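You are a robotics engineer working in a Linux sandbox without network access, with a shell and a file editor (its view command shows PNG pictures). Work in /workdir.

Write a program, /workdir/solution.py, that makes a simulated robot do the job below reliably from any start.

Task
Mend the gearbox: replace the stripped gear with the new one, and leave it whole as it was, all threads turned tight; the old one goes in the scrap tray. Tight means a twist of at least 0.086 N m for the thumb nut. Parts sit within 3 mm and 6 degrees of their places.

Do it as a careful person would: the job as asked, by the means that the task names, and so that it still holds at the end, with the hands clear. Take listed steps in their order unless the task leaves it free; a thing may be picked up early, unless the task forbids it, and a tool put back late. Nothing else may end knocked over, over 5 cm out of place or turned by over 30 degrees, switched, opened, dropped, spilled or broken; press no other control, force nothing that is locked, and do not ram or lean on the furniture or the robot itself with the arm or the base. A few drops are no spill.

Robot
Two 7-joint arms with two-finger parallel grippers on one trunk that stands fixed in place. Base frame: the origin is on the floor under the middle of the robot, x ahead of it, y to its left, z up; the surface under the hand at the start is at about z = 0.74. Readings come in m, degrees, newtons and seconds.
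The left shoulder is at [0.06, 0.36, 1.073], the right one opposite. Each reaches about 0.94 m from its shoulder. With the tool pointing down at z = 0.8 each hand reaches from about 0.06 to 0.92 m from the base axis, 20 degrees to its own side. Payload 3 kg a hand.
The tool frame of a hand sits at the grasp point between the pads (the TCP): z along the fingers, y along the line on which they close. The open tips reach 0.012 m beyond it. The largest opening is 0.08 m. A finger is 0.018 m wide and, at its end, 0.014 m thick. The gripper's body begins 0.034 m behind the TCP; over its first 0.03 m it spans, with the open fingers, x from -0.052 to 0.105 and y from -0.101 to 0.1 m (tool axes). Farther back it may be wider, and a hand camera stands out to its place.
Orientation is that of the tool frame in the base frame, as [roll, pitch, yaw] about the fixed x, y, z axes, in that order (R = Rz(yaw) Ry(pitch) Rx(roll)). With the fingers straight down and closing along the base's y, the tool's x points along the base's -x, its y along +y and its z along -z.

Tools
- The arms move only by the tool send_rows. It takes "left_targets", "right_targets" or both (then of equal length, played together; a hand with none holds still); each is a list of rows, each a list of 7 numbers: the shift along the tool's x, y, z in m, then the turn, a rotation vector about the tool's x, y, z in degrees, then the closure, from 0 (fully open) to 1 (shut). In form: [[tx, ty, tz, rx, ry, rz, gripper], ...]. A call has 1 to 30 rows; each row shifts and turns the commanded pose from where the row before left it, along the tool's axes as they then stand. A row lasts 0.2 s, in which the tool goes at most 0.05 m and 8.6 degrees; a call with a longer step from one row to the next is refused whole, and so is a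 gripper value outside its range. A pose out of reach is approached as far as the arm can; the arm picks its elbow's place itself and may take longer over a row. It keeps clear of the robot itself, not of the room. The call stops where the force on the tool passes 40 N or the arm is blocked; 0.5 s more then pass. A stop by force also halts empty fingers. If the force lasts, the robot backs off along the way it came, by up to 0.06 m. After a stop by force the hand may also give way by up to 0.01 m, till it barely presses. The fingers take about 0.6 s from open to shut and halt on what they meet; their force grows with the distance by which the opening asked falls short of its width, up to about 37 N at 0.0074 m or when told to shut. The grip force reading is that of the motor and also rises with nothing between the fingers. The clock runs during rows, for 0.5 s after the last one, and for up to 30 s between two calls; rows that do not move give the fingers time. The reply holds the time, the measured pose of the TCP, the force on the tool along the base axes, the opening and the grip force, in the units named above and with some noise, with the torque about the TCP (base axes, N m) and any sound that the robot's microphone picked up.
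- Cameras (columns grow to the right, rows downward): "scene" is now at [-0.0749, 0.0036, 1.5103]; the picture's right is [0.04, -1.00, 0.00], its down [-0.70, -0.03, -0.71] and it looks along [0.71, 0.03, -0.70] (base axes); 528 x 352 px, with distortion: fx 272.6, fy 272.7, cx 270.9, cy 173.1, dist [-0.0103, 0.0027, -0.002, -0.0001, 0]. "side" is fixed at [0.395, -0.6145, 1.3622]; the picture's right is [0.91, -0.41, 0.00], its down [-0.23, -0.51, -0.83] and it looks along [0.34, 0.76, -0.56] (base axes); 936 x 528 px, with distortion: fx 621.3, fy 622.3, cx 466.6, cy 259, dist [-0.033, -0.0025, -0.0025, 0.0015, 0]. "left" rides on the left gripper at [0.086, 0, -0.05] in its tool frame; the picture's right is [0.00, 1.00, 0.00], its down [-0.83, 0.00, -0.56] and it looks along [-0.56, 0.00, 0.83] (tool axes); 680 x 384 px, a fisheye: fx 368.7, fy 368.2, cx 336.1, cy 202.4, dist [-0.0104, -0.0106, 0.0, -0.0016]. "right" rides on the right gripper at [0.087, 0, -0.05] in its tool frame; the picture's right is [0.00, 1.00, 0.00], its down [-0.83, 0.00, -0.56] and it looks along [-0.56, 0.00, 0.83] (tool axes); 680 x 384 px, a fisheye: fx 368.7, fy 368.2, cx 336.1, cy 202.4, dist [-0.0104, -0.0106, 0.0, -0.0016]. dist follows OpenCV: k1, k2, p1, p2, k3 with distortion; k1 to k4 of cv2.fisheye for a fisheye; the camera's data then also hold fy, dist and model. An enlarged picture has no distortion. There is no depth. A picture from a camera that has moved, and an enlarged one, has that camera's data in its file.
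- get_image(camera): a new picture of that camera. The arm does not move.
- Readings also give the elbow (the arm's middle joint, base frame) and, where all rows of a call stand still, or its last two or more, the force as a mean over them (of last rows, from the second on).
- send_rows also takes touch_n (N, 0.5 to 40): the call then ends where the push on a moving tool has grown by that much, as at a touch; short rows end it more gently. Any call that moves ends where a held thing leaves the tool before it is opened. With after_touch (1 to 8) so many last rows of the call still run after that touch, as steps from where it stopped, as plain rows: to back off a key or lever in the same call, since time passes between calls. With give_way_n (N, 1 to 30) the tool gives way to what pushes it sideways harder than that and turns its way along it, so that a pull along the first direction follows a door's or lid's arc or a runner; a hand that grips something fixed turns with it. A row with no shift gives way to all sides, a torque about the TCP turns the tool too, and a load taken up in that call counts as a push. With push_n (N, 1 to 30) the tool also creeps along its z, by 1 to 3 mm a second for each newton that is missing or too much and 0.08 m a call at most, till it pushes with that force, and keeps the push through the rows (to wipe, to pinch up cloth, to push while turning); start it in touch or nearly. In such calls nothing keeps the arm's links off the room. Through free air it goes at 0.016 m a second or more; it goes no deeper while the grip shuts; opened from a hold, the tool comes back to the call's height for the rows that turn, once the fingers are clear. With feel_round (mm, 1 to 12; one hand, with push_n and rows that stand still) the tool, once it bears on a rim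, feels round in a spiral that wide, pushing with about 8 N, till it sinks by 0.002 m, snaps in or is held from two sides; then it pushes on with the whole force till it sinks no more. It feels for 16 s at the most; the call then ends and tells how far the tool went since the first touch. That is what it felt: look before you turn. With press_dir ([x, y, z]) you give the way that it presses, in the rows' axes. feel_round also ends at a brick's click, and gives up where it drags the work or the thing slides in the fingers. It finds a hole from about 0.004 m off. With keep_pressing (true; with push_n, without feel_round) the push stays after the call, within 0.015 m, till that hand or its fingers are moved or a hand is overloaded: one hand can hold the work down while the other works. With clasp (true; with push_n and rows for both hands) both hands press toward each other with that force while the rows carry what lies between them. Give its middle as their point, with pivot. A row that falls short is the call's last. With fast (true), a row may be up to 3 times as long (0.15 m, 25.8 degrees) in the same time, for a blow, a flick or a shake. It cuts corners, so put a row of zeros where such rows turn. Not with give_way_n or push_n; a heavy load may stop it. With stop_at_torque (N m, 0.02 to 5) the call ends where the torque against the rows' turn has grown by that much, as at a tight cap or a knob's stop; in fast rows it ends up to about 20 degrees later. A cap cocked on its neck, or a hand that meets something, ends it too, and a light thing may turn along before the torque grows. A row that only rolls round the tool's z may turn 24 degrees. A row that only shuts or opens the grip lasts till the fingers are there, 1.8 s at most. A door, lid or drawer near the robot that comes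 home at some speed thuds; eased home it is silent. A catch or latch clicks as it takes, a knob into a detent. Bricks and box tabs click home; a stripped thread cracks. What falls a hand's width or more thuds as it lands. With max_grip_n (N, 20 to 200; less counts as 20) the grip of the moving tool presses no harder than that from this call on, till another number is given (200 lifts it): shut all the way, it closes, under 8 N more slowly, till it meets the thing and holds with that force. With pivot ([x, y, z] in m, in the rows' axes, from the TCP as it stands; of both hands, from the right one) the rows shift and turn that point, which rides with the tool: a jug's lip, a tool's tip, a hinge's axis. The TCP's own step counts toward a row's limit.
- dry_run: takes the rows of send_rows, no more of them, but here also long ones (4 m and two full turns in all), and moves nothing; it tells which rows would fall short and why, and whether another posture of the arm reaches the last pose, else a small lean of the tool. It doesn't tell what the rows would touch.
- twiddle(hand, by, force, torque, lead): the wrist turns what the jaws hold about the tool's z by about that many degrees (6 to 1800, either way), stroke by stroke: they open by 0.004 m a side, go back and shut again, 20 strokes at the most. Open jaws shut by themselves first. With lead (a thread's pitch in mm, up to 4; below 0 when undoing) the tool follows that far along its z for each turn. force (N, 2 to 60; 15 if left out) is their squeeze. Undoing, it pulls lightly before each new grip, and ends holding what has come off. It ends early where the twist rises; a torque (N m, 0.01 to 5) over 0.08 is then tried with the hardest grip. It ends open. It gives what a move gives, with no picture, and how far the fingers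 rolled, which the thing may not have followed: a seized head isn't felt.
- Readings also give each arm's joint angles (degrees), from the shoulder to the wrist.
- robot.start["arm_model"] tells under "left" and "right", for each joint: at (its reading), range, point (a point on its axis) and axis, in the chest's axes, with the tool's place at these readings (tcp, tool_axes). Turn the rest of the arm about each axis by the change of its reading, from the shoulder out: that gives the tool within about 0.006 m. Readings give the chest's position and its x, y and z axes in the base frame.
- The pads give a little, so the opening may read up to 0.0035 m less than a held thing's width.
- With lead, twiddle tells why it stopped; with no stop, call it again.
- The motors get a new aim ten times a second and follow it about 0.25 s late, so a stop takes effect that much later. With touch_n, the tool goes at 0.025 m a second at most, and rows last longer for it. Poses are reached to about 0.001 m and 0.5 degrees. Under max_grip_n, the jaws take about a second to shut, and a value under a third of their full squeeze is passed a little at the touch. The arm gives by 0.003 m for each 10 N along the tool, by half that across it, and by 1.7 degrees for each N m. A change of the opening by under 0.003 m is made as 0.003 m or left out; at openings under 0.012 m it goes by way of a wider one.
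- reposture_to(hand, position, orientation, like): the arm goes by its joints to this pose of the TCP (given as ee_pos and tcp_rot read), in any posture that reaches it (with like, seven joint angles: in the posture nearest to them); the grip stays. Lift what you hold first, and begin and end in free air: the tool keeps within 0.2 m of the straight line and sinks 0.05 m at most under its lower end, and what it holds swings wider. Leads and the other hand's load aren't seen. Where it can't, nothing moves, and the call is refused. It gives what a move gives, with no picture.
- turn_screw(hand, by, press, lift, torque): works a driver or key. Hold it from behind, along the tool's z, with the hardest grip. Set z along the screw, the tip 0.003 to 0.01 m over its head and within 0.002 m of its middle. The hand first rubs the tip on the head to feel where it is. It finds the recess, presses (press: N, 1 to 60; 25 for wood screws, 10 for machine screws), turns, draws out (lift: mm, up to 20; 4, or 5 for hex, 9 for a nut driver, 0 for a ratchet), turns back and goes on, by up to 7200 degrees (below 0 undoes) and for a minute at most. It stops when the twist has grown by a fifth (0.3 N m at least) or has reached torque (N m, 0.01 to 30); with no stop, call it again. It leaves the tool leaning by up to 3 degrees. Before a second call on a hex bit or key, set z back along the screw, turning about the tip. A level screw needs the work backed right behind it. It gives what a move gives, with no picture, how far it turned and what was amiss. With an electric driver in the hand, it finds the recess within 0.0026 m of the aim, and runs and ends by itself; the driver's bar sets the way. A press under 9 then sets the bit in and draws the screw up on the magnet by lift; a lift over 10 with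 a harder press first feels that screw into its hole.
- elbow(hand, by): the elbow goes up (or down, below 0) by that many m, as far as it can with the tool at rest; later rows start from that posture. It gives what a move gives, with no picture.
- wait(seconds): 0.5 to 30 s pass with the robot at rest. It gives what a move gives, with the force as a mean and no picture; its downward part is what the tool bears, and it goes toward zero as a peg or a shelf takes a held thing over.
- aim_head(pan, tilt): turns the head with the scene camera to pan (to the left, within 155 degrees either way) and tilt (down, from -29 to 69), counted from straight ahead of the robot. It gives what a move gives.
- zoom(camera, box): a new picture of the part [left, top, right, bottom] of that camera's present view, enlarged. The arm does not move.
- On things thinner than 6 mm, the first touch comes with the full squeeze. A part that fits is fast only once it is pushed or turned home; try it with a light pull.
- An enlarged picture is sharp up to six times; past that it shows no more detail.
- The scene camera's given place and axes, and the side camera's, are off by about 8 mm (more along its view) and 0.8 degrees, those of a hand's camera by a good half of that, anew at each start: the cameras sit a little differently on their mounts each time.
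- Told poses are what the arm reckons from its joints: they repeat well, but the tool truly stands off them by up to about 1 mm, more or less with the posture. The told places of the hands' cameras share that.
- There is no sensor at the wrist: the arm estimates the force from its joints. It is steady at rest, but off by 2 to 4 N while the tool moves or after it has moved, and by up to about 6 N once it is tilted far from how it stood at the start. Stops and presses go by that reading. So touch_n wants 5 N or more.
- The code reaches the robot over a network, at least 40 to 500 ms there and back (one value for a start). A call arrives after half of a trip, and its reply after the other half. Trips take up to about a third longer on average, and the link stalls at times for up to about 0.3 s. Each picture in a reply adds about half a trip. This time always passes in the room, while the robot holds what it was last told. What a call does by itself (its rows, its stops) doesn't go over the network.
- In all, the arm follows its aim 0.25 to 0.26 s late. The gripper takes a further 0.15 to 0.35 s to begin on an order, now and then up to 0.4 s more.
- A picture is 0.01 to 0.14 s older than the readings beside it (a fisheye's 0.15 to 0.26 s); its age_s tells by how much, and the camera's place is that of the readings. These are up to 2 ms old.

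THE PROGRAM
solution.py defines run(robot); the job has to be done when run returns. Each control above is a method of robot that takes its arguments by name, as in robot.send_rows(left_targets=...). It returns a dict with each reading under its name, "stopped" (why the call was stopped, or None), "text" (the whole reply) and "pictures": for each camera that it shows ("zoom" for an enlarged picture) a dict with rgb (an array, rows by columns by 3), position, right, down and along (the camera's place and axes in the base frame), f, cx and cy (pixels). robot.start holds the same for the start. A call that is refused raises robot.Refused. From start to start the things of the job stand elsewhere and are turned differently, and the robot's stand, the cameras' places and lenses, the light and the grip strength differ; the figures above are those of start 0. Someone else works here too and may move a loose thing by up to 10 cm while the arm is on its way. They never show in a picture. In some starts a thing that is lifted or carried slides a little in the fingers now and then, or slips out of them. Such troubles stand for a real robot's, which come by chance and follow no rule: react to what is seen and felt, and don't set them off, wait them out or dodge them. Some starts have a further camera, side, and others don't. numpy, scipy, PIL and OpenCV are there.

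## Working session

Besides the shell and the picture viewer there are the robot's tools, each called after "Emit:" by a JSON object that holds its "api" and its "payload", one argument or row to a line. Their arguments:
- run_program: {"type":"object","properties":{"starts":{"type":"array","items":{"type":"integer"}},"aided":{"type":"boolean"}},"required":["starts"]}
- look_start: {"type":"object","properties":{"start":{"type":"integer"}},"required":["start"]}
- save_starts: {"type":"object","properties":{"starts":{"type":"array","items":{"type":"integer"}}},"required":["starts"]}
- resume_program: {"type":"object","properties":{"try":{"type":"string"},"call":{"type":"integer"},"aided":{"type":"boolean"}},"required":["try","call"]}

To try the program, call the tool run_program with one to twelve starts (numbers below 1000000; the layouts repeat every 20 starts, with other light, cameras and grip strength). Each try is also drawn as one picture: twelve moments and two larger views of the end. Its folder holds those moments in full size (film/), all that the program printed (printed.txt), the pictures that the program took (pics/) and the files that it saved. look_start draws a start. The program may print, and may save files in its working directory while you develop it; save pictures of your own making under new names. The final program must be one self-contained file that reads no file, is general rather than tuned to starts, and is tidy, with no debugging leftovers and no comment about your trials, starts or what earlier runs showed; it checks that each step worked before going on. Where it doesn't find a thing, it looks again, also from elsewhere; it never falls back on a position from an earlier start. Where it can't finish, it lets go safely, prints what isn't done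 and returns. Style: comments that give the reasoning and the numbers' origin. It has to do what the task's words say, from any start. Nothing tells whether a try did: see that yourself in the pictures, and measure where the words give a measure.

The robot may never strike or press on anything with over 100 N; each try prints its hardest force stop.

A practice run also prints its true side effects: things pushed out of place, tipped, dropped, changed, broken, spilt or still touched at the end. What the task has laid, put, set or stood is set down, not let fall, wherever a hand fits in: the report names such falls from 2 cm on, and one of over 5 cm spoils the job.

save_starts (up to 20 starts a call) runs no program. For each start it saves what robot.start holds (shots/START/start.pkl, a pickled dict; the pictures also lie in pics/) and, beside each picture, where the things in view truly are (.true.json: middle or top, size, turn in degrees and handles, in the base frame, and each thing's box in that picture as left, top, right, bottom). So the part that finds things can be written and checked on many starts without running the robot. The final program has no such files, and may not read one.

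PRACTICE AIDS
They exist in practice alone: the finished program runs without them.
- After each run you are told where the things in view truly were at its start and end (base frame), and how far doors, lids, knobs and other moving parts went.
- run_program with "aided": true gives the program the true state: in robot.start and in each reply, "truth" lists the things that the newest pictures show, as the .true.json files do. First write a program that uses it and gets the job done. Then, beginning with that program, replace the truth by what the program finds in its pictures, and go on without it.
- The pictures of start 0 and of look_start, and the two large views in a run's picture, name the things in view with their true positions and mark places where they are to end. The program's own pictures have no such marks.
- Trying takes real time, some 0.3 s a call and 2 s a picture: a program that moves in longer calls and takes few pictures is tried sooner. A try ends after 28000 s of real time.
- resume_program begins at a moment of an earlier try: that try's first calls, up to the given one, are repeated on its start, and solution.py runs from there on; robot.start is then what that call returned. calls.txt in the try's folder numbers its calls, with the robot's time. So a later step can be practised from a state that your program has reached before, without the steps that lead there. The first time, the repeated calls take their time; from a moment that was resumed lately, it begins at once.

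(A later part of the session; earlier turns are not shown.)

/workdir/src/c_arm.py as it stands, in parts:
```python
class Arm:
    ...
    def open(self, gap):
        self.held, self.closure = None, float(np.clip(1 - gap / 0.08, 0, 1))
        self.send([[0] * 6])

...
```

Emit:
{"api": "run_program", "payload": {
  "starts": [0,1,2,3,4,5,6,9,11,13,15,18],
  "aided": true
}}

```text
start 0: the program ran to its end; ended at 718 s after 268 calls; force stops 2, the hardest at 40 N; side effects: none; picture: runs/014_start0/film.png
truly, at the start (base frame, m): new gear middle [0.648, 0.153, 0.754], turned 41.0 degrees; gearbox cover middle [0.692, 0.004, 0.829], turned -90.0 degrees; thumb nut middle [0.692, 0.057, 0.852], turned -90.0 degrees; thumb nut middle [0.692, -0.049, 0.852], turned -90.0 degrees; scrap tray top [0.644, -0.179, 0.744], turned 100.0 degrees; scrap tray middle [0.644, -0.179, 0.751], turned -80.0 degrees; spot lamp middle [0.592, 0.49, 0.765], turned -90.0 degrees; model jerry can middle [0.659, 0.494, 0.772], turned -90.0 degrees; inner ring middle [0.68, -0.306, 0.753], turned -90.0 degrees; spot lamp middle [0.592, 0.54, 0.765], turned -90.0 degrees; rear rim half middle [0.68, -0.399, 0.773], turned -90.0 degrees; model jerry can middle [0.659, 0.562, 0.772], turned -90.0 degrees; cooler lid middle [0.737, 0.515, 0.755], turned -90.0 degrees
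truly, at the end (base frame, m): new gear middle [0.692, 0.013, 0.819], turned 41.0 degrees; output gear middle [0.692, -0.017, 0.823], turned -90.0 degrees; brass spacer middle [0.692, -0.017, 0.837], turned -90.0 degrees; gearbox cover middle [0.691, 0.004, 0.829], turned -90.0 degrees; thumb nut middle [0.692, 0.057, 0.852], turned -30.0 degrees; thumb nut middle [0.692, -0.049, 0.852], turned -34.0 degrees; stripped gear middle [0.645, -0.179, 0.758], turned -90.0 degrees; scrap tray top [0.644, -0.179, 0.744], turned 100.0 degrees; spot lamp middle [0.592, 0.49, 0.765], turned -90.0 degrees; spot lamp middle [0.592, 0.54, 0.765], turned -90.0 degrees; spot lamp middle [0.592, 0.59, 0.765], turned -90.0 degrees; model jerry can middle [0.659, 0.494, 0.772], turned -90.0 degrees; model jerry can middle [0.659, 0.562, 0.772], turned -90.0 degrees; rear rim half middle [0.68, -0.399, 0.773], turned -90.0 degrees

start 1: the program ran to its end; ended at 672 s after 277 calls; force stops 3, the hardest at 40 N; side effects: none; picture: runs/014_start1/film.png
truly, at the start (base frame, m): new gear middle [0.526, 0.13, 0.754], turned 110.0 degrees; gearbox cover middle [0.592, -0.096, 0.829], turned -90.0 degrees; thumb nut middle [0.592, -0.043, 0.852], turned -90.0 degrees; thumb nut middle [0.592, -0.149, 0.852], turned -90.0 degrees; scrap tray top [0.627, -0.258, 0.744], turned 92.0 degrees; inner ring middle [0.58, -0.406, 0.753], turned -90.0 degrees; model jerry can middle [0.559, 0.394, 0.772], turned -90.0 degrees; scrap tray middle [0.627, -0.258, 0.751], turned -88.0 degrees; rear rim half middle [0.58, -0.499, 0.773], turned -90.0 degrees; spot lamp middle [0.492, 0.39, 0.765], turned -90.0 degrees; cooler lid middle [0.637, 0.415, 0.755],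 turned -90.0 degrees; crawler tyre middle [0.71, -0.451, 0.76], turned -90.0 degrees; model jerry can middle [0.559, 0.462, 0.772], turned -90.0 degrees; model fire extinguisher middle [0.719, 0.425, 0.772], turned -90.0 degrees; spot lamp middle [0.492, 0.44, 0.765], turned -90.0 degrees; spot lamp middle [0.492, 0.49, 0.765], turned -90.0 degrees
truly, at the end (base frame, m): new gear middle [0.592, -0.087, 0.819], turned 111.0 degrees; gearbox cover middle [0.592, -0.095, 0.829], turned -91.0 degrees; thumb nut middle [0.592, -0.149, 0.864], turned 146.0 degrees; thumb nut middle [0.592, -0.149, 0.852], turned -6.0 degrees; stripped gear middle [0.628, -0.259, 0.758], turned -90.0 degrees; scrap tray top [0.627, -0.258, 0.744], turned 92.0 degrees; spot lamp middle [0.492, 0.44, 0.765], turned -90.0 degrees; spot lamp middle [0.492, 0.49, 0.765], turned -90.0 degrees; spot lamp middle [0.492, 0.39, 0.765], turned -90.0 degrees; model jerry can middle [0.559, 0.462, 0.772], turned -90.0 degrees; model jerry can middle [0.559, 0.394, 0.772], turned -90.0 degrees; model jerry can middle [0.559, 0.53, 0.772], turned -90.0 degrees; inner ring middle [0.58, -0.406, 0.753], turned -90.0 degrees; rear rim half middle [0.58, -0.499, 0.773], turned -90.0 degrees; cooler lid middle [0.637, 0.415, 0.755], turned -90.0 degrees; model cooler middle [0.637, 0.515, 0.762], turned -90.0 degrees
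FAILED RuntimeError('tipped thumb nut')

start 2: the program ran to its end; ended at 616 s after 261 calls; force stops 3, the hardest at 40 N; side effects: none; picture: runs/014_start2/film.png
truly, at the start (base frame, m): new gear middle [0.628, 0.126, 0.754], turned 131.0 degrees; gearbox cover middle [0.592, -0.046, 0.829], turned -90.0 degrees; thumb nut middle [0.592, 0.007, 0.852], turned -90.0 degrees; thumb nut middle [0.592, -0.099, 0.852], turned -90.0 degrees; scrap tray top [0.598, -0.222, 0.744], turned 74.0 degrees; inner ring middle [0.58, -0.356, 0.753], turned -90.0 degrees; rear rim half middle [0.58, -0.449, 0.773], turned -90.0 degrees; model jerry can middle [0.559, 0.444, 0.772], turned -90.0 degrees; scrap tray middle [0.598, -0.222, 0.751], turned -106.0 degrees; cooler lid middle [0.637, 0.465, 0.755], turned -90.0 degrees; crawler tyre middle [0.71, -0.401, 0.76], turned -90.0 degrees; model fire extinguisher middle [0.719, 0.475, 0.772], turned -90.0 degrees; spot lamp middle [0.492, 0.44, 0.765], turned -90.0 degrees; model jerry can middle [0.559, 0.512, 0.772], turned -90.0 degrees; spot lamp middle [0.492, 0.49, 0.765], turned -90.0 degrees; model gas bottle middle [0.719, 0.56, 0.772], turned -90.0 degrees
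truly, at the end (base frame, m): new gear middle [0.592, -0.037, 0.819], turned -179.0 degrees; gearbox cover middle [0.591, -0.047, 0.829], turned -90.0 degrees; thumb nut middle [0.592, 0.007, 0.852], turned 12.0 degrees; thumb nut middle [0.592, -0.099, 0.852], turned 5.0 degrees; stripped gear middle [0.598, -0.222, 0.758], turned -90.0 degrees; scrap tray top [0.598, -0.222, 0.744], turned 74.0 degrees; spot lamp middle [0.492, 0.44, 0.765], turned -90.0 degrees; spot lamp middle [0.492, 0.49, 0.765], turned -90.0 degrees; spot lamp middle [0.492, 0.54, 0.765], turned -90.0 degrees; model jerry can middle [0.559, 0.444, 0.772], turned -90.0 degrees; model jerry can middle [0.559, 0.512, 0.772], turned -90.0 degrees; model jerry can middle [0.559, 0.58, 0.772], turned -90.0 degrees; rear rim half middle [0.58, -0.449, 0.773], turned -90.0 degrees; inner ring middle [0.58, -0.356, 0.753], turned -90.0 degrees; cooler lid middle [0.637, 0.465, 0.755], turned -90.0 degrees; model cooler middle [0.637, 0.565, 0.762], turned -90.0 degrees

start 3: the program ran to its end; ended at 675 s after 261 calls; force stops 2, the hardest at 40 N; side effects: none; picture: runs/014_start3/film.png
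truly, at the start (base frame, m): new gear middle [0.465, 0.129, 0.754], turned 35.0 degrees; gearbox cover middle [0.592, 0.004, 0.829], turned -90.0 degrees; thumb nut middle [0.592, 0.057, 0.852], turned -90.0 degrees; thumb nut middle [0.592, -0.049, 0.852], turned -90.0 degrees; scrap tray top [0.592, -0.185, 0.744], turned 17.0 degrees; inner ring middle [0.58, -0.306, 0.753], turned -90.0 degrees; scrap tray middle [0.592, -0.185, 0.751], turned -163.0 degrees; rear rim half middle [0.58, -0.399, 0.773], turned -90.0 degrees; crawler tyre middle [0.71, -0.351, 0.76], turned -90.0 degrees; gearbox leaflet middle [0.81, 0.055, 0.873], turned -93.0 degrees
truly, at the end (base frame, m): new gear middle [0.592, 0.013, 0.819], turned 35.0 degrees; gearbox cover middle [0.591, 0.004, 0.829], turned -90.0 degrees; thumb nut middle [0.592, 0.057, 0.852], turned -35.0 degrees; thumb nut middle [0.592, -0.049, 0.852], turned 8.0 degrees; stripped gear middle [0.593, -0.186, 0.758], turned -90.0 degrees; scrap tray top [0.592, -0.185, 0.744], turned 17.0 degrees; spot lamp middle [0.492, 0.49, 0.765], turned -90.0 degrees; spot lamp middle [0.492, 0.54, 0.765], turned -90.0 degrees; spot lamp middle [0.492, 0.59, 0.765], turned -90.0 degrees; model jerry can middle [0.559, 0.494, 0.772], turned -90.0 degrees; model jerry can middle [0.559, 0.562, 0.772], turned -90.0 degrees; rear rim half middle [0.58, -0.399, 0.773], turned -90.0 degrees; model jerry can middle [0.559, 0.63, 0.772], turned -90.0 degrees; inner ring middle [0.58, -0.306, 0.753], turned -90.0 degrees; cooler lid middle [0.637, 0.515, 0.755], turned -90.0 degrees; model cooler middle [0.637, 0.615, 0.762], turned -90.0 degrees

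start 4: the program ran to its end; ended at 705 s after 325 calls; force stops 2, the hardest at 40 N; side effects: none; picture: runs/014_start4/film.png
truly, at the start (base frame, m): new gear middle [0.689, 0.104, 0.754], turned -144.0 degrees; gearbox cover middle [0.592, 0.054, 0.829], turned -90.0 degrees; thumb nut middle [0.592, 0.107, 0.852], turned -90.0 degrees; thumb nut middle [0.592, 0.001, 0.852], turned -90.0 degrees; scrap tray top [0.622, -0.145, 0.744], turned -27.0 degrees; inner ring middle [0.58, -0.256, 0.753], turned -90.0 degrees; scrap tray middle [0.622, -0.145, 0.751], turned 153.0 degrees; rear rim half middle [0.58, -0.349, 0.773], turned -90.0 degrees; crawler tyre middle [0.71, -0.301, 0.76], turned -90.0 degrees; gearbox leaflet middle [0.878, 0.013, 0.873], turned -103.0 degrees; front rim half middle [0.71, -0.441, 0.75], turned -90.0 degrees; model jerry can middle [0.559, 0.544, 0.772], turned -90.0 degrees; cooler lid middle [0.637, 0.565, 0.755], turned -90.0 degrees; spot lamp middle [0.492, 0.54, 0.765], turned -90.0 degrees; model fire extinguisher middle [0.719, 0.575, 0.772], turned -90.0 degrees
truly, at the end (base frame, m): new gear middle [0.592, 0.063, 0.819], turned 157.0 degrees; gearbox cover middle [0.592, 0.054, 0.829], turned -90.0 degrees; thumb nut middle [0.592, 0.107, 0.852], turned -42.0 degrees; thumb nut middle [0.592, 0.001, 0.852], turned -35.0 degrees; stripped gear middle [0.623, -0.145, 0.758], turned -90.0 degrees; scrap tray top [0.622, -0.145, 0.744], turned -27.0 degrees; spot lamp middle [0.492, 0.54, 0.765], turned -90.0 degrees; spot lamp middle [0.492, 0.59, 0.765], turned -90.0 degrees; model jerry can middle [0.559, 0.544, 0.772], turned -90.0 degrees; spot lamp middle [0.492, 0.64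, 0.765], turned -90.0 degrees; model jerry can middle [0.559, 0.612, 0.772], turned -90.0 degrees; rear rim half middle [0.58, -0.349, 0.773], turned -90.0 degrees; model jerry can middle [0.559, 0.68, 0.772], turned -90.0 degrees; inner ring middle [0.58, -0.256, 0.753], turned -90.0 degrees; cooler lid middle [0.637, 0.565, 0.755], turned -90.0 degrees
FAILED RuntimeError('gave up')

start 5: the program ran to its end; ended at 632 s after 278 calls; force stops 2, the hardest at 40 N; side effects: none; picture: runs/014_start5/film.png
truly, at the start (base frame, m): new gear middle [0.666, 0.059, 0.754], turned 112.0 degrees; gearbox cover middle [0.592, 0.054, 0.829], turned -90.0 degrees; thumb nut middle [0.592, 0.107, 0.852], turned -90.0 degrees; thumb nut middle [0.592, 0.001, 0.852], turned -90.0 degrees; scrap tray top [0.621, -0.103, 0.744], turned 19.0 degrees; inner ring middle [0.58, -0.256, 0.753], turned -90.0 degrees; scrap tray middle [0.621, -0.103, 0.751], turned -161.0 degrees; gearbox leaflet middle [0.821, 0.143, 0.873], turned -93.0 degrees; rear rim half middle [0.58, -0.349, 0.773], turned -90.0 degrees; crawler tyre middle [0.71, -0.301, 0.76], turned -90.0 degrees
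truly, at the end (base frame, m): new gear middle [0.592, 0.063, 0.819], turned 114.0 degrees; output gear middle [0.592, 0.033, 0.823], turned -90.0 degrees; brass spacer middle [0.592, 0.033, 0.837], turned -90.0 degrees; gearbox cover middle [0.592, 0.055, 0.829], turned -90.0 degrees; thumb nut middle [0.592, 0.107, 0.852], turned -35.0 degrees; thumb nut middle [0.592, 0.001, 0.852], turned 10.0 degrees; stripped gear middle [0.621, -0.103, 0.758], turned -90.0 degrees; scrap tray top [0.621, -0.103, 0.744], turned 19.0 degrees; spot lamp middle [0.492, 0.54, 0.765], turned -90.0 degrees; spot lamp middle [0.492, 0.59, 0.765], turned -90.0 degrees; model jerry can middle [0.559, 0.544, 0.772], turned -90.0 degrees; spot lamp middle [0.492, 0.64, 0.765], turned -90.0 degrees; model jerry can middle [0.559, 0.612, 0.772], turned -90.0 degrees; rear rim half middle [0.58, -0.349, 0.773], turned -90.0 degrees; model jerry can middle [0.559, 0.68, 0.772], turned -90.0 degrees; inner ring middle [0.58, -0.256, 0.753], turned -90.0 degrees

start 6: the program ran to its end; ended at 711 s after 286 calls; force stops 1, the hardest at 40 N; side effects: none; picture: runs/014_start6/film.png
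truly, at the start (base frame, m): new gear middle [0.672, 0.094, 0.754], turned 15.0 degrees; gearbox cover middle [0.592, 0.004, 0.829], turned -90.0 degrees; thumb nut middle [0.592, 0.057, 0.852], turned -90.0 degrees; thumb nut middle [0.592, -0.049, 0.852], turned -90.0 degrees; scrap tray top [0.646, -0.195, 0.744], turned 64.0 degrees; inner ring middle [0.58, -0.306, 0.753], turned -90.0 degrees; rear rim half middle [0.58, -0.399, 0.773], turned -90.0 degrees; scrap tray middle [0.646, -0.195, 0.751], turned -116.0 degrees; crawler tyre middle [0.71, -0.351, 0.76], turned -90.0 degrees; model jerry can middle [0.559, 0.494, 0.772], turned -90.0 degrees; spot lamp middle [0.492, 0.49, 0.765], turned -90.0 degrees; cooler lid middle [0.637, 0.515, 0.755], turned -90.0 degrees; model fire extinguisher middle [0.719, 0.525, 0.772], turned -90.0 degrees; front rim half middle [0.71, -0.491, 0.75], turned -90.0 degrees; model jerry can middle [0.559, 0.562, 0.772], turned -90.0 degrees; gearbox leaflet middle [0.901, 0.042, 0.873], turned -87.0 degrees
truly, at the end (base frame, m): new gear middle [0.592, 0.013, 0.819], turned 93.0 degrees; gearbox cover middle [0.592, 0.005, 0.829], turned -90.0 degrees; thumb nut middle [0.592, 0.057, 0.852], turned -33.0 degrees; thumb nut middle [0.592, -0.049, 0.852], turned -14.0 degrees; stripped gear middle [0.646, -0.195, 0.758], turned -90.0 degrees; scrap tray top [0.646, -0.195, 0.744], turned 64.0 degrees; spot lamp middle [0.492, 0.49, 0.765], turned -90.0 degrees; spot lamp middle [0.492, 0.54, 0.765], turned -90.0 degrees; spot lamp middle [0.492, 0.59, 0.765], turned -90.0 degrees; model jerry can middle [0.559, 0.494, 0.772], turned -90.0 degrees; model jerry can middle [0.559, 0.562, 0.772], turned -90.0 degrees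; rear rim half middle [0.58, -0.399, 0.773], turned -90.0 degrees; model jerry can middle [0.559, 0.63, 0.772], turned -90.0 degrees; inner ring middle [0.58, -0.306, 0.753], turned -90.0 degrees; cooler lid middle [0.637, 0.515, 0.755], turned -90.0 degrees; model cooler middle [0.637, 0.615, 0.762], turned -90.0 degrees

start 9: the program ran to its end; ended at 608 s after 268 calls; force stops 0; side effects: none; picture: runs/014_start9/film.png
truly, at the start (base frame, m): new gear middle [0.587, 0.106, 0.754], turned 62.0 degrees; gearbox cover middle [0.742, 0.104, 0.829], turned -90.0 degrees; thumb nut middle [0.742, 0.157, 0.852], turned -90.0 degrees; thumb nut middle [0.742, 0.051, 0.852], turned -90.0 degrees; scrap tray top [0.688, -0.076, 0.744], turned 99.0 degrees; scrap tray middle [0.688, -0.076, 0.751], turned -81.0 degrees; inner ring middle [0.73, -0.206, 0.753], turned -90.0 degrees; rear rim half middle [0.73, -0.299, 0.773], turned -90.0 degrees; crawler tyre middle [0.86, -0.251, 0.76], turned -90.0 degrees; gearbox leaflet middle [0.95, 0.089, 0.873], turned -93.0 degrees
truly, at the end (base frame, m): new gear middle [0.742, 0.113, 0.819], turned 61.0 degrees; output gear middle [0.742, 0.083, 0.823], turned -90.0 degrees; brass spacer middle [0.742, 0.083, 0.837], turned -90.0 degrees; gearbox cover middle [0.743, 0.105, 0.829], turned -90.0 degrees; thumb nut middle [0.742, 0.157, 0.852], turned -52.0 degrees; thumb nut middle [0.742, 0.051, 0.852], turned -53.0 degrees; stripped gear middle [0.687, -0.077, 0.758], turned -90.0 degrees; scrap tray top [0.688, -0.076, 0.744], turned 99.0 degrees; spot lamp middle [0.642, 0.59, 0.765], turned -90.0 degrees; spot lamp middle [0.642, 0.64, 0.765], turned -90.0 degrees

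start 11: the program ran to its end; ended at 369 s after 175 calls; force stops 0; side effects: none; picture: runs/014_start11/film.png
truly, at the start (base frame, m): new gear middle [0.67, -0.038, 0.754], turned -20.0 degrees; gearbox cover middle [0.692, 0.104, 0.829], turned -90.0 degrees; thumb nut middle [0.692, 0.157, 0.852], turned -90.0 degrees; thumb nut middle [0.692, 0.051, 0.852], turned -90.0 degrees; scrap tray top [0.653, 0.292, 0.744], turned -46.0 degrees; scrap tray middle [0.653, 0.292, 0.751], turned 134.0 degrees; spot lamp middle [0.592, 0.59, 0.765], turned -90.0 degrees; model jerry can middle [0.659, 0.594, 0.772], turned -90.0 degrees; spot lamp middle [0.592, 0.64, 0.765], turned -90.0 degrees
truly, at the end (base frame, m): new gear middle [0.692, 0.113, 0.819], turned -20.0 degrees; output gear middle [0.648, 0.004, 0.751], turned 24.0 degrees; brass spacer middle [0.553, -0.021, 0.745], turned -90.0 degrees; gearbox cover middle [0.492, 0.209, 0.757], turned -90.0 degrees; thumb nut middle [0.542, 0.042, 0.746], turned -1.0 degrees; thumb nut middle [0.532, 0.102, 0.746], turned 0.0 degrees; stripped gear middle [0.653, 0.291, 0.758], turned -89.0 degrees; scrap tray top [0.653, 0.292, 0.744], turned -46.0 degrees; spot lamp middle [0.592, 0.59, 0.765], turned -90.0 degrees; spot lamp middle [0.592, 0.64, 0.765], turned -90.0 degrees; model jerry can middle [0.659, 0.594, 0.772], turned -90.0 degrees; spot lamp middle [0.592, 0.69, 0.765], turned -90.0 degrees
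FAILED RuntimeError('tipped output gear')

start 13: the program ran to its end; ended at 620 s after 281 calls; force stops 2, the hardest at 40 N; side effects: none; picture: runs/014_start13/film.png
truly, at the start (base frame, m): new gear middle [0.743, -0.018, 0.754], turned 64.0 degrees; gearbox cover middle [0.642, 0.004, 0.829], turned -90.0 degrees; thumb nut middle [0.642, 0.057, 0.852], turned -90.0 degrees; thumb nut middle [0.642, -0.049, 0.852], turned -90.0 degrees; scrap tray top [0.514, -0.091, 0.744], turned 91.0 degrees; inner ring middle [0.63, -0.306, 0.753], turned -90.0 degrees; crawler tyre middle [0.76, -0.351, 0.76], turned -90.0 degrees; rear rim half middle [0.63, -0.399, 0.773], turned -90.0 degrees; scrap tray middle [0.514, -0.091, 0.751], turned -89.0 degrees; front rim half middle [0.76, -0.491, 0.75], turned -90.0 degrees; spot lamp middle [0.542, 0.49, 0.765], turned -90.0 degrees; model jerry can middle [0.609, 0.494, 0.772], turned -90.0 degrees
truly, at the end (base frame, m): new gear middle [0.642, 0.014, 0.819], turned 63.0 degrees; output gear middle [0.642, -0.017, 0.823], turned -90.0 degrees; brass spacer middle [0.642, -0.017, 0.837], turned -92.0 degrees; gearbox cover middle [0.642, 0.003, 0.829], turned -90.0 degrees; thumb nut middle [0.642, 0.057, 0.852], turned -33.0 degrees; thumb nut middle [0.642, -0.049, 0.852], turned 12.0 degrees; stripped gear middle [0.513, -0.091, 0.758], turned -90.0 degrees; scrap tray top [0.514, -0.091, 0.744], turned 91.0 degrees; spot lamp middle [0.542, 0.49, 0.765], turned -90.0 degrees; spot lamp middle [0.542, 0.54, 0.765], turned -90.0 degrees; spot lamp middle [0.542, 0.59, 0.765], turned -90.0 degrees; model jerry can middle [0.609, 0.494, 0.772], turned -90.0 degrees; model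 jerry can middle [0.609, 0.562, 0.772], turned -90.0 degrees; rear rim half middle [0.63, -0.399, 0.773], turned -90.0 degrees; model jerry can middle [0.609, 0.63, 0.772], turned -90.0 degrees; inner ring middle [0.63, -0.306, 0.753], turned -90.0 degrees

start 15: the program ran to its end; ended at 682 s after 279 calls; force stops 2, the hardest at 40 N; side effects: none; picture: runs/014_start15/film.png
truly, at the start (base frame, m): new gear middle [0.609, 0.263, 0.754], turned 108.0 degrees; gearbox cover middle [0.642, 0.054, 0.829], turned -90.0 degrees; thumb nut middle [0.642, 0.107, 0.852], turned -90.0 degrees; thumb nut middle [0.642, 0.001, 0.852], turned -90.0 degrees; scrap tray top [0.671, -0.135, 0.744], turned 106.0 degrees; scrap tray middle [0.671, -0.135, 0.751], turned -74.0 degrees; inner ring middle [0.63, -0.256, 0.753], turned -90.0 degrees; rear rim half middle [0.63, -0.349, 0.773], turned -90.0 degrees; crawler tyre middle [0.76, -0.301, 0.76], turned -90.0 degrees; spot lamp middle [0.542, 0.54, 0.765], turned -90.0 degrees
truly, at the end (base frame, m): new gear middle [0.642, 0.063, 0.819], turned 108.0 degrees; output gear middle [0.642, 0.033, 0.823], turned -90.0 degrees; brass spacer middle [0.642, 0.033, 0.837], turned -90.0 degrees; gearbox cover middle [0.641, 0.055, 0.829], turned -90.0 degrees; thumb nut middle [0.642, 0.107, 0.852], turned -41.0 degrees; thumb nut middle [0.642, 0.001, 0.852], turned -36.0 degrees; stripped gear middle [0.67, -0.135, 0.758], turned -90.0 degrees; scrap tray top [0.671, -0.135, 0.744], turned 106.0 degrees; spot lamp middle [0.542, 0.54, 0.765], turned -90.0 degrees; spot lamp middle [0.542, 0.59, 0.765], turned -90.0 degrees; spot lamp middle [0.542, 0.64, 0.765], turned -90.0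 degrees; model jerry can middle [0.609, 0.544, 0.772], turned -90.0 degrees; model jerry can middle [0.609, 0.612, 0.772], turned -90.0 degrees; rear rim half middle [0.63, -0.349, 0.773], turned -90.0 degrees; model jerry can middle [0.609, 0.68, 0.772], turned -90.0 degrees

start 18: the program ran to its end; ended at 687 s after 274 calls; force stops 2, the hardest at 40 N; side effects: none; picture: runs/014_start18/film.png
truly, at the start (base frame, m): new gear middle [0.702, 0.193, 0.754], turned 137.0 degrees; gearbox cover middle [0.742, 0.004, 0.829], turned -90.0 degrees; thumb nut middle [0.742, 0.057, 0.852], turned -90.0 degrees; thumb nut middle [0.742, -0.049, 0.852], turned -90.0 degrees; scrap tray top [0.629, -0.136, 0.744], turned 96.0 degrees; scrap tray middle [0.629, -0.136, 0.751], turned -84.0 degrees; inner ring middle [0.73, -0.306, 0.753], turned -90.0 degrees; spot lamp middle [0.642, 0.49, 0.765], turned -90.0 degrees; model jerry can middle [0.709, 0.494, 0.772], turned -90.0 degrees; spot lamp middle [0.642, 0.54, 0.765], turned -90.0 degrees
truly, at the end (base frame, m): new gear middle [0.742, 0.013, 0.819], turned 137.0 degrees; output gear middle [0.742, -0.017, 0.823], turned -90.0 degrees; brass spacer middle [0.742, -0.016, 0.837], turned -90.0 degrees; gearbox cover middle [0.742, 0.005, 0.829], turned -91.0 degrees; thumb nut middle [0.742, 0.057, 0.852], turned -32.0 degrees; thumb nut middle [0.742, -0.049, 0.852], turned -4.0 degrees; stripped gear middle [0.629, -0.135, 0.758], turned -90.0 degrees; scrap tray top [0.629, -0.136, 0.744], turned 96.0 degrees; spot lamp middle [0.642, 0.49, 0.765], turned -90.0 degrees; spot lamp middle [0.642, 0.54, 0.765], turned -90.0 degrees; spot lamp middle [0.642, 0.59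, 0.765], turned -90.0 degrees
```

```bash
cd /workdir; cat > dev/ev.py <<'E'
import sys,re,glob,os
for f in sorted(glob.glob('/workdir/runs/%s_start*/log.txt'%sys.argv[1]),key=lambda f:int(re.search(r'start(\d+)',f)[1])):
    print('==',f.split('/')[-2]); step=''
    for l in open(f):
        l=l.rstrip()
        if l.startswith('STEP'): step=l[5:]
        show=False
        if l.startswith(('EVENT','NOT SEEN','WIGG','   now','   then')): show=True
        if l.startswith('INHAND'):
            v=[float(x) for x in re.search(r'\[(.*)\]',l)[1].split()]; t=float(l.split()[-1])
            show=max(map(abs,v))>2 or t>3
        if l.startswith('PRESS'): show=abs(float(l.split()[-2]))>1.3
        if l.startswith('PUT'): show=abs(float(l.split()[-1]))>1.5
        if l.startswith('FELT'): show=abs(float(l.split()[-1]))>1.5
        if 'STOP' in l and not re.search('changed by as much|sank and bears|twist at the wrist rose',l): show=True; l=l[:l.index('[')]+l[l.index('F ['):]
        if show: print('  [%s]'%step,l.replace("'",'').replace('size','').replace('name: ','')[:260])
E
python dev/ev.py 014
```

```text
== 014_start0
  [remove thumb nut] INHAND thumb nut a [ 0.1 -0.1  3.7] tilt 0
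  [remove thumb nut] INHAND thumb nut d [-0.1  0.1  4.3] tilt 0
  [remove thumb nut] PUT thumb nut 3.7
  [remove thumb nut] INHAND thumb nut a [ 0.9 -0.3  3.9] tilt 0
  [remove thumb nut] INHAND thumb nut d [0.7 0.3 4.7] tilt 0
  [remove thumb nut] PUT thumb nut 3.9
  [mount brass spacer] INHAND brass spacer c [ 2.9  0.3 -1. ] tilt 0
  [mount thumb nut]   #219 send l 24 {max_grip_n: 20} t 527.4 F [-0.3, 0.6, 2.5] Tz 0.06 op 0.0279 gf 0.2 STOP stopped in row 8 (left hand): the force on the tool passed its limit at 40 N (the readings are from after the stop); the commanded pose is now the measured one
  [mount thumb nut]   #254 send l 24 {max_grip_n: 20} t 661.0 F [-0.4, -0.3, 0.4] Tz -0.05 op 0.0282 gf 0.0 STOP stopped in row 3 (left hand): the force on the tool passed its limit at 40 N (the readings are from after the stop); the commanded pose is now the measured one
== 014_start1
  [remove thumb nut] INHAND thumb nut a [0.6 0.3 3.1] tilt 0
  [remove thumb nut] INHAND thumb nut d [ 0.7 -0.7  3.4] tilt 0
  [remove thumb nut]   #34 send r 6 {touch_n: 6} t 94.1 F [1.2, -0.2, 2.1] Tz 0.07 op 0.0178 gf 27.2 STOP stopped in row 5 (right hand): the force on the tool passed its limit at 40 N (the readings are from after the stop); the commanded pose is now the measured one
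  [remove thumb nut] PUT thumb nut 3.6
  [remove thumb nut] INHAND thumb nut a [-0.1  0.6  3.6] tilt 0
  [remove thumb nut] INHAND thumb nut d [ 0.7 -0.3  3.3] tilt 0
  [remove thumb nut] PUT thumb nut 3.4
  [mount thumb nut]   #219 send r 7  t 429.5 F [1.9, 2.4, 2.0] Tz -0.11 op 0.0282 gf 0.1 STOP stopped in row 2 (right hand): the force on the tool passed its limit at 40 N (the readings are from after the stop); the commanded pose is now the measured one
  [mount thumb nut] EVENT setback thumb nut the right wrist was stopped [ 0.5912 -0.1483  0.8579]
  [mount thumb nut]    now {centre: [0.592, -0.149, 0.852], thumb nut, : [0.018, 0.018, 0.012], yaw: -1.0, tilt: 0, foot_top_z: [0.846, 0.858]}
  [mount thumb nut]    then {centre: [0.443, -0.16, 0.746], thumb nut, : [0.018, 0.018, 0.012], yaw: 47.0, tilt: 0, foot_top_z: [0.74, 0.752]}
  [mount thumb nut] INHAND thumb nut a [-1.1 -0.2 -1.4] tilt 4
  [mount thumb nut] INHAND thumb nut c [-1.4  0.  -0.5] tilt 4
  [mount thumb nut] FELT 5.6
  [mount thumb nut]   #252 send r 24 {max_grip_n: 20} t 517.1 F [2.3, 2.4, -0.1] Tz -0.13 op 0.0275 gf 0.0 STOP stopped in row 8 (right hand): the force on the tool passed its limit at 40 N (the readings are from after the stop); the commanded pose is now the measured one
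  [mount thumb nut] PRESS thumb nut right 11.7 0.0097
  [mount thumb nut] EVENT moved thumb nut 0.15 {centre: [0.592, -0.149, 0.864], thumb nut, : [0.018, 0.018, 0.012], yaw: 146.0, tilt: 0, foot_top_z: [0.858, 0.87]}
  [mount thumb nut] EVENT tipped {centre: [0.592, -0.149, 0.864], thumb nut, : [0.018, 0.018, 0.012], yaw: 146.0, tilt: 0, foot_top_z: [0.858, 0.87]}
  [mount thumb nut] EVENT tipped {centre: [0.592, -0.149, 0.864], thumb nut, : [0.018, 0.018, 0.012], yaw: 146.0, tilt: 0, foot_top_z: [0.858, 0.87]}
== 014_start2
  [remove thumb nut] INHAND thumb nut a [-0.7 -1.   2.5] tilt 0
  [remove thumb nut] INHAND thumb nut d [-0.8  0.6  3.1] tilt 0
  [remove thumb nut] PUT thumb nut 3.0
  [remove thumb nut] INHAND thumb nut a [ 0.  -0.2  3.6] tilt 1
  [remove thumb nut] INHAND thumb nut d [0.  0.6 4. ] tilt 0
  [remove thumb nut] PUT thumb nut 3.9
  [mount new gear] INHAND new gear a [ 2.1  0.5 -0.4] tilt 1
  [mount thumb nut]   #213 send r 24 {max_grip_n: 20} t 438.2 F [-1.7, -1.4, 0.3] Tz 0.05 op 0.0283 gf 0.0 STOP stopped in row 11 (right hand): the force on the tool passed its limit at 40 N (the readings are from after the stop); the commanded pose is now the measured one
  [mount thumb nut]   #246 send r 24 {max_grip_n: 20} t 556.4 F [-0.4, -0.2, 0.8] Tz 0.05 op 0.0283 gf 0.1 STOP stopped in row 7 (right hand): the force on the tool passed its limit at 40 N (the readings are from after the stop); the commanded pose is now the measured one
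  [mount thumb nut]   #255 send r 5 {touch_n: 6} t 608.1 F [-1.0, -1.6, 1.5] Tz 0.14 op 0.0099 gf 0.0 STOP stopped in row 5 (right hand): the force on the tool passed its limit at 40 N (the readings are from after the stop); the commanded pose is now the measured one
== 014_start3
  [remove thumb nut] INHAND thumb nut a [-1.   0.4  4.3] tilt 0
  [remove thumb nut] INHAND thumb nut d [ 0.5 -0.1  3.9] tilt 0
  [remove thumb nut] PUT thumb nut 4.0
  [remove thumb nut] INHAND thumb nut a [0.6 0.6 4.2] tilt 0
  [remove thumb nut] INHAND thumb nut d [2.  0.6 5. ] tilt 0
  [remove thumb nut] PUT thumb nut 4.4
  [mount thumb nut]   #214 send l 24 {max_grip_n: 20} t 492.6 F [0.5, 2.1, 2.1] Tz -0.1 op 0.0281 gf 0.1 STOP stopped in row 7 (left hand): the force on the tool passed its limit at 40 N (the readings are from after the stop); the commanded pose is now the measured one
  [mount thumb nut]   #246 send l 24 {max_grip_n: 20} t 612.8 F [0.0, 0.7, 0.4] Tz -0.04 op 0.0281 gf 0.1 STOP stopped in row 8 (left hand): the force on the tool passed its limit at 40 N (the readings are from after the stop); the commanded pose is now the measured one
== 014_start4
  [remove thumb nut] INHAND thumb nut a [-0.1  0.2  3.8] tilt 0
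  [remove thumb nut] INHAND thumb nut d [ 0.9 -0.6  4.3] tilt 0
  [remove thumb nut] PUT thumb nut 3.8
  [remove thumb nut] INHAND thumb nut a [-0.4  0.2  5.2] tilt 0
  [remove thumb nut] INHAND thumb nut d [ 0.1 -0.4  5.1] tilt 0
  [remove thumb nut] PUT thumb nut 4.5
  [mount new gear] EVENT setback new gear missed new gear [0.69   0.1026 0.7682]
  [mount new gear]    now {centre: [0.722, 0.184, 0.754], new gear, : [0.037, 0.037, 0.028], yaw: -143.0, tilt: 0, foot_top_z: [0.74, 0.768]}
  [mount new gear]    then {centre: [0.722, 0.184, 0.754], new gear, : [0.037, 0.037, 0.028], yaw: -143.0, tilt: 0, foot_top_z: [0.74, 0.768]}
  [mount thumb nut]   #232 send l 24 {max_grip_n: 20} t 489.4 F [1.5, -1.0, 3.3] Tz -0.02 op 0.0281 gf 0.1 STOP stopped in row 9 (left hand): the force on the tool passed its limit at 40 N (the readings are from after the stop); the commanded pose is now the measured one
  [mount thumb nut]   #269 send l 5  t 622.9 F [0.4, -0.9, 2.2] Tz -0.09 op 0.0281 gf 0.0 STOP stopped in row 5 (left hand): the force on the tool passed its limit at 40 N (the readings are from after the stop); the commanded pose is now the measured one
  [mount thumb nut] EVENT setback thumb nut the left wrist was stopped [0.5935 0.109  0.8586]
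  [mount thumb nut]    now {centre: [0.592, 0.107, 0.852], thumb nut, : [0.018, 0.018, 0.012], yaw: -42.0, tilt: 0, foot_top_z: [0.846, 0.858]}
  [mount thumb nut]    then {centre: [0.592, 0.001, 0.852], thumb nut, : [0.018, 0.018, 0.012], yaw: -35.0, tilt: 0, foot_top_z: [0.846, 0.858]}
  [mount thumb nut]   #285 send l 3  t 646.9 F [2.7, -0.9, 1.3] Tz -0.05 op 0.0 gf 1.0 STOP stopped in row 3 (left hand): the held thing left the tool; the commanded pose is now the measured one
  [mount thumb nut] EVENT setback thumb nut the part has left the fingers [5.920e-01 9.000e-04 9.055e-01]
  [mount thumb nut]    now {centre: [0.592, 0.001, 0.852], thumb nut, : [0.018, 0.018, 0.012], yaw: -35.0, tilt: 0, foot_top_z: [0.846, 0.858]}
  [mount thumb nut]    then {centre: [0.592, 0.001, 0.852], thumb nut, : [0.018, 0.018, 0.012], yaw: -35.0, tilt: 0, foot_top_z: [0.846, 0.858]}
  [mount thumb nut]   #301 send l 3  t 670.0 F [1.8, -0.8, 0.9] Tz 0.05 op 0.0041 gf 0.0 STOP stopped in row 3 (left hand): the held thing left the tool; the commanded pose is now the measured one
  [mount thumb nut] EVENT setback thumb nut the part has left the fingers [0.5926 0.0015 0.9058]
  [mount thumb nut]    now {centre: [0.592, 0.001, 0.852], thumb nut, : [0.018, 0.018, 0.012], yaw: -35.0, tilt: 0, foot_top_z: [0.846, 0.858]}
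  [mount thumb nut]    then {centre: [0.592, 0.001, 0.852], thumb nut, : [0.018, 0.018, 0.012], yaw: -35.0, tilt: 0, foot_top_z: [0.846, 0.858]}
  [mount thumb nut]   #317 send l 3  t 694.3 F [1.4, 0.5, 0.0] Tz -0.09 op 0.0 gf 21.4 STOP stopped in row 3 (left hand): the held thing left the tool; the commanded pose is now the measured one
  [mount thumb nut] EVENT setback thumb nut the part has left the fingers [5.922e-01 6.000e-04 9.059e-01]
  [mount thumb nut]    now {centre: [0.592, 0.001, 0.852], thumb nut, : [0.018, 0.018, 0.012], yaw: -35.0, tilt: 0, foot_top_z: [0.846, 0.858]}
  [mount thumb nut]    then {centre: [0.592, 0.001, 0.852], thumb nut, : [0.018, 0.018, 0.012], yaw: -35.0, tilt: 0, foot_top_z: [0.846, 0.858]}
== 014_start5
  [remove thumb nut] INHAND thumb nut a [-1.1 -0.5  3.6] tilt 0
  [remove thumb nut] INHAND thumb nut d [-0.7 -0.   3.5] tilt 0
  [remove thumb nut] PUT thumb nut 3.2
  [remove thumb nut] INHAND thumb nut a [-0.5 -0.   4.4] tilt 0
  [remove thumb nut] INHAND thumb nut d [-0.2  0.2  3.6] tilt 0
  [remove thumb nut] PUT thumb nut 4.1
  [mount new gear] INHAND new gear a [-4.9  0.4 -3.9] tilt 0
  [mount new gear] INHAND new gear d [-4.8 -0.1 -3.4] tilt 0
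  [mount thumb nut]   #230 send l 24 {max_grip_n: 20} t 456.5 F [0.5, 0.5, -0.7] Tz -0.06 op 0.0232 gf 0.1 STOP stopped in row 13 (left hand): the force on the tool passed its limit at 40 N (the readings are from after the stop); the commanded pose is now the measured one
  [mount thumb nut]   #264 send l 24 {max_grip_n: 20} t 578.7 F [0.2, 0.5, -0.7] Tz -0.1 op 0.0282 gf 0.5 STOP stopped in row 3 (left hand): the force on the tool passed its limit at 40 N (the readings are from after the stop); the commanded pose is now the measured one
== 014_start6
  [remove thumb nut] INHAND thumb nut a [-0.6 -0.   4.1] tilt 0
  [remove thumb nut] INHAND thumb nut d [0.2 0.8 4. ] tilt 0
  [remove thumb nut] PUT thumb nut 4.1
  [remove thumb nut] INHAND thumb nut a [-1.3 -0.7  4.4] tilt 0
  [remove thumb nut] INHAND thumb nut d [-0.2  0.1  5.4] tilt 0
  [remove thumb nut] PUT thumb nut 5.5
  [remove brass spacer] INHAND brass spacer d [-2.1  0.3  0.5] tilt 1
  [mount brass spacer]   #166 send r 8  t 336.4 F [-1.1, -0.9, -1.2] Tz 0.17 op 0.0053 gf 0.0 STOP stopped in row 8 (right hand): the held thing left the tool; the commanded pose is now the measured one heard: thud
  [mount brass spacer] EVENT setback brass spacer the part has left the fingers [ 0.4516 -0.1194  0.9107]
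  [mount brass spacer]    now {centre: [0.453, -0.119, 0.745], brass spacer, : [0.013, 0.013, 0.01], yaw: -90.0, tilt: 0, foot_top_z: [0.74, 0.75]}
  [mount brass spacer]    then {centre: [0.453, -0.119, 0.745], brass spacer, : [0.013, 0.013, 0.01], yaw: -90.0, tilt: 0, foot_top_z: [0.74, 0.75]}
  [mount thumb nut]   #272 send r 24 {max_grip_n: 20} t 659.0 F [-0.6, -0.7, -1.1] Tz 0.12 op 0.028 gf 0.0 STOP stopped in row 8 (right hand): the force on the tool passed its limit at 40 N (the readings are from after the stop); the commanded pose is now the measured one
== 014_start9
  [remove thumb nut] INHAND thumb nut a [-0.1 -0.   4. ] tilt 0
  [remove thumb nut] INHAND thumb nut d [-0.1 -0.2  3.7] tilt 0
  [remove thumb nut] PUT thumb nut 3.9
  [remove thumb nut] INHAND thumb nut a [-0.  -0.4  4. ] tilt 0
  [remove thumb nut] INHAND thumb nut d [-0.5 -0.1  3.8] tilt 0
  [remove thumb nut] PUT thumb nut 3.7
  [remove output gear] INHAND output gear d [-1.2  0.4  3.3] tilt 0
  [remove output gear] PUT output gear 2.8
  [mount thumb nut] INHAND thumb nut a [0.2 0.6 0.1] tilt 5
  [mount thumb nut] INHAND thumb nut c [-0.4  0.7 -0.8] tilt 5
== 014_start11
  [remove thumb nut] INHAND thumb nut a [-1.8  0.6  3.3] tilt 0
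  [remove thumb nut] INHAND thumb nut d [1.  0.  6.7] tilt 0
  [remove thumb nut] PUT thumb nut 6.3
  [remove thumb nut] INHAND thumb nut a [-0.2  0.5  3.5] tilt 1
  [remove thumb nut] INHAND thumb nut d [2.3 0.6 3.4] tilt 1
  [remove thumb nut] PUT thumb nut 3.8
  [remove stripped gear] PUT stripped gear 3.8
  [mount output gear]   #143 send l 8  t 314.5 F [0.4, -0.8, -0.3] Tz -0.12 op 0.0 gf 0.0 STOP stopped in row 4 (left hand): the held thing left the tool; the commanded pose is now the measured one
  [mount output gear] EVENT setback output gear the part has left the fingers [ 0.5938 -0.0803  0.8285]
  [mount output gear]    now {centre: [0.594, -0.083, 0.748], output gear, : [0.041, 0.041, 0.017], yaw: -90.0, tilt: 0, foot_top_z: [0.74, 0.757]}
  [mount output gear]    then {centre: [0.594, -0.083, 0.748], output gear, : [0.041, 0.041, 0.017], yaw: -90.0, tilt: 0, foot_top_z: [0.74, 0.757]}
  [mount output gear]   #160 send l 7  t 343.3 F [0.0, 0.6, 0.5] Tz -0.07 op 0.0 gf 4.2 STOP stopped in row 7 (left hand): the held thing left the tool; the commanded pose is now the measured one heard: thud
  [mount output gear] EVENT setback output gear the part has left the fingers [0.6787 0.0598 0.9093]
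  [mount output gear]    now {centre: [0.648, 0.004, 0.751], output gear, : [0.041, 0.041, 0.017], yaw: 24.0, tilt: 144, foot_top_z: [0.732, 0.77]}
  [mount output gear]    then {centre: [0.648, 0.004, 0.751], output gear, : [0.041, 0.041, 0.017], yaw: 24.0, tilt: 144, foot_top_z: [0.732, 0.77]}
  [mount output gear] EVENT tipped {centre: [0.648, 0.004, 0.751], output gear, : [0.041, 0.041, 0.017], yaw: 24.0, tilt: 144, foot_top_z: [0.732, 0.77]}
== 014_start13
  [remove thumb nut] INHAND thumb nut a [1.7 0.6 3.4] tilt 0
  [remove thumb nut] INHAND thumb nut d [ 0.4 -1.6  4.1] tilt 1
  [remove thumb nut] PUT thumb nut 3.5
  [remove thumb nut] INHAND thumb nut a [0.4 0.1 3.9] tilt 0
  [remove thumb nut] INHAND thumb nut d [-1.  -1.   4.5] tilt 0
  [remove thumb nut] PUT thumb nut 3.9
  [mount new gear] INHAND new gear a [-2.7 -0.2 -1.2] tilt 0
  [mount new gear] INHAND new gear d [-2.8 -0.3 -1.5] tilt 0
  [mount thumb nut]   #234 send r 24 {max_grip_n: 20} t 455.1 F [-2.1, 2.6, -1.2] Tz 0.04 op 0.0279 gf 0.1 STOP stopped in row 11 (right hand): the force on the tool passed its limit at 40 N (the readings are from after the stop); the commanded pose is now the measured one
  [mount thumb nut]   #267 send r 24 {max_grip_n: 20} t 567.8 F [-3.2, 2.6, -0.1] Tz -0.06 op 0.0281 gf 0.1 STOP stopped in row 8 (right hand): the force on the tool passed its limit at 40 N (the readings are from after the stop); the commanded pose is now the measured one
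== 014_start15
  [remove thumb nut] INHAND thumb nut a [-0.6  0.6  3.7] tilt 0
  [remove thumb nut] INHAND thumb nut d [-0.1 -0.1  3.3] tilt 0
  [remove thumb nut] PUT thumb nut 3.6
  [remove thumb nut] INHAND thumb nut a [0.2 0.5 4.5] tilt 0
  [remove thumb nut] INHAND thumb nut d [0.7 0.  4.7] tilt 0
  [remove thumb nut] PUT thumb nut 4.6
  [remove gearbox cover]   #69 send l 12  t 206.2 F [0.2, -0.4, 1.2] Tz -0.05 op 0.0489 gf 0.1 STOP stopped in row 11 (left hand): the held thing left the tool; the commanded pose is now the measured one heard: thud
  [remove gearbox cover] EVENT setback gearbox cover the part has left the fingers [0.5025 0.1696 0.829 ]
  [remove gearbox cover]    now {centre: [0.502, 0.17, 0.757], gearbox cover, : [0.124, 0.056, 0.034], yaw: -90.0, tilt: 0, foot_top_z: [0.74, 0.774]}
  [remove gearbox cover]    then {centre: [0.502, 0.17, 0.757], gearbox cover, : [0.124, 0.056, 0.034], yaw: -90.0, tilt: 0, foot_top_z: [0.74, 0.774]}
  [remove output gear] INHAND output gear d [0.8 0.1 6.1] tilt 0
  [remove output gear] PUT output gear 5.3
  [mount thumb nut]   #231 send l 24 {max_grip_n: 20} t 495.7 F [-0.9, -0.4, 0.2] Tz -0.14 op 0.0281 gf 0.0 STOP stopped in row 6 (left hand): the force on the tool passed its limit at 40 N (the readings are from after the stop); the commanded pose is now the measured one
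  [mount thumb nut]   #265 send l 24 {max_grip_n: 20} t 628.2 F [-0.5, -2.2, 0.4] Tz -0.15 op 0.0281 gf 0.0 STOP stopped in row 8 (left hand): the force on the tool passed its limit at 40 N (the readings are from after the stop); the commanded pose is now the measured one
== 014_start18
  [remove thumb nut] INHAND thumb nut a [-0.8  0.3  5.1] tilt 0
  [remove thumb nut] INHAND thumb nut d [0.5 0.4 5.4] tilt 0
  [remove thumb nut] PUT thumb nut 4.7
  [remove thumb nut] INHAND thumb nut a [-0.6  0.4  3.5] tilt 0
  [remove thumb nut] INHAND thumb nut d [ 0.6 -0.5  4.5] tilt 0
  [remove thumb nut] PUT thumb nut 4.0
  [mount thumb nut]   #230 twid r 0 {by: 360, force: 15, lead: 0.8, torque: 0.16} t 530.0 F [1.6, 0.4, 2.7] Tz 0.11 op 0.0222 gf 0.1 STOP the force on the tool passed its limit at 40 N (the readings are from after the stop); the commanded pose is now the measured one stopped: the
  [mount thumb nut]   #260 send l 24 {max_grip_n: 20} t 632.0 F [-1.4, -0.4, 0.0] Tz 0.03 op 0.0281 gf 0.0 STOP stopped in row 6 (left hand): the force on the tool passed its limit at 40 N (the readings are from after the stop); the commanded pose is now the measured one
```

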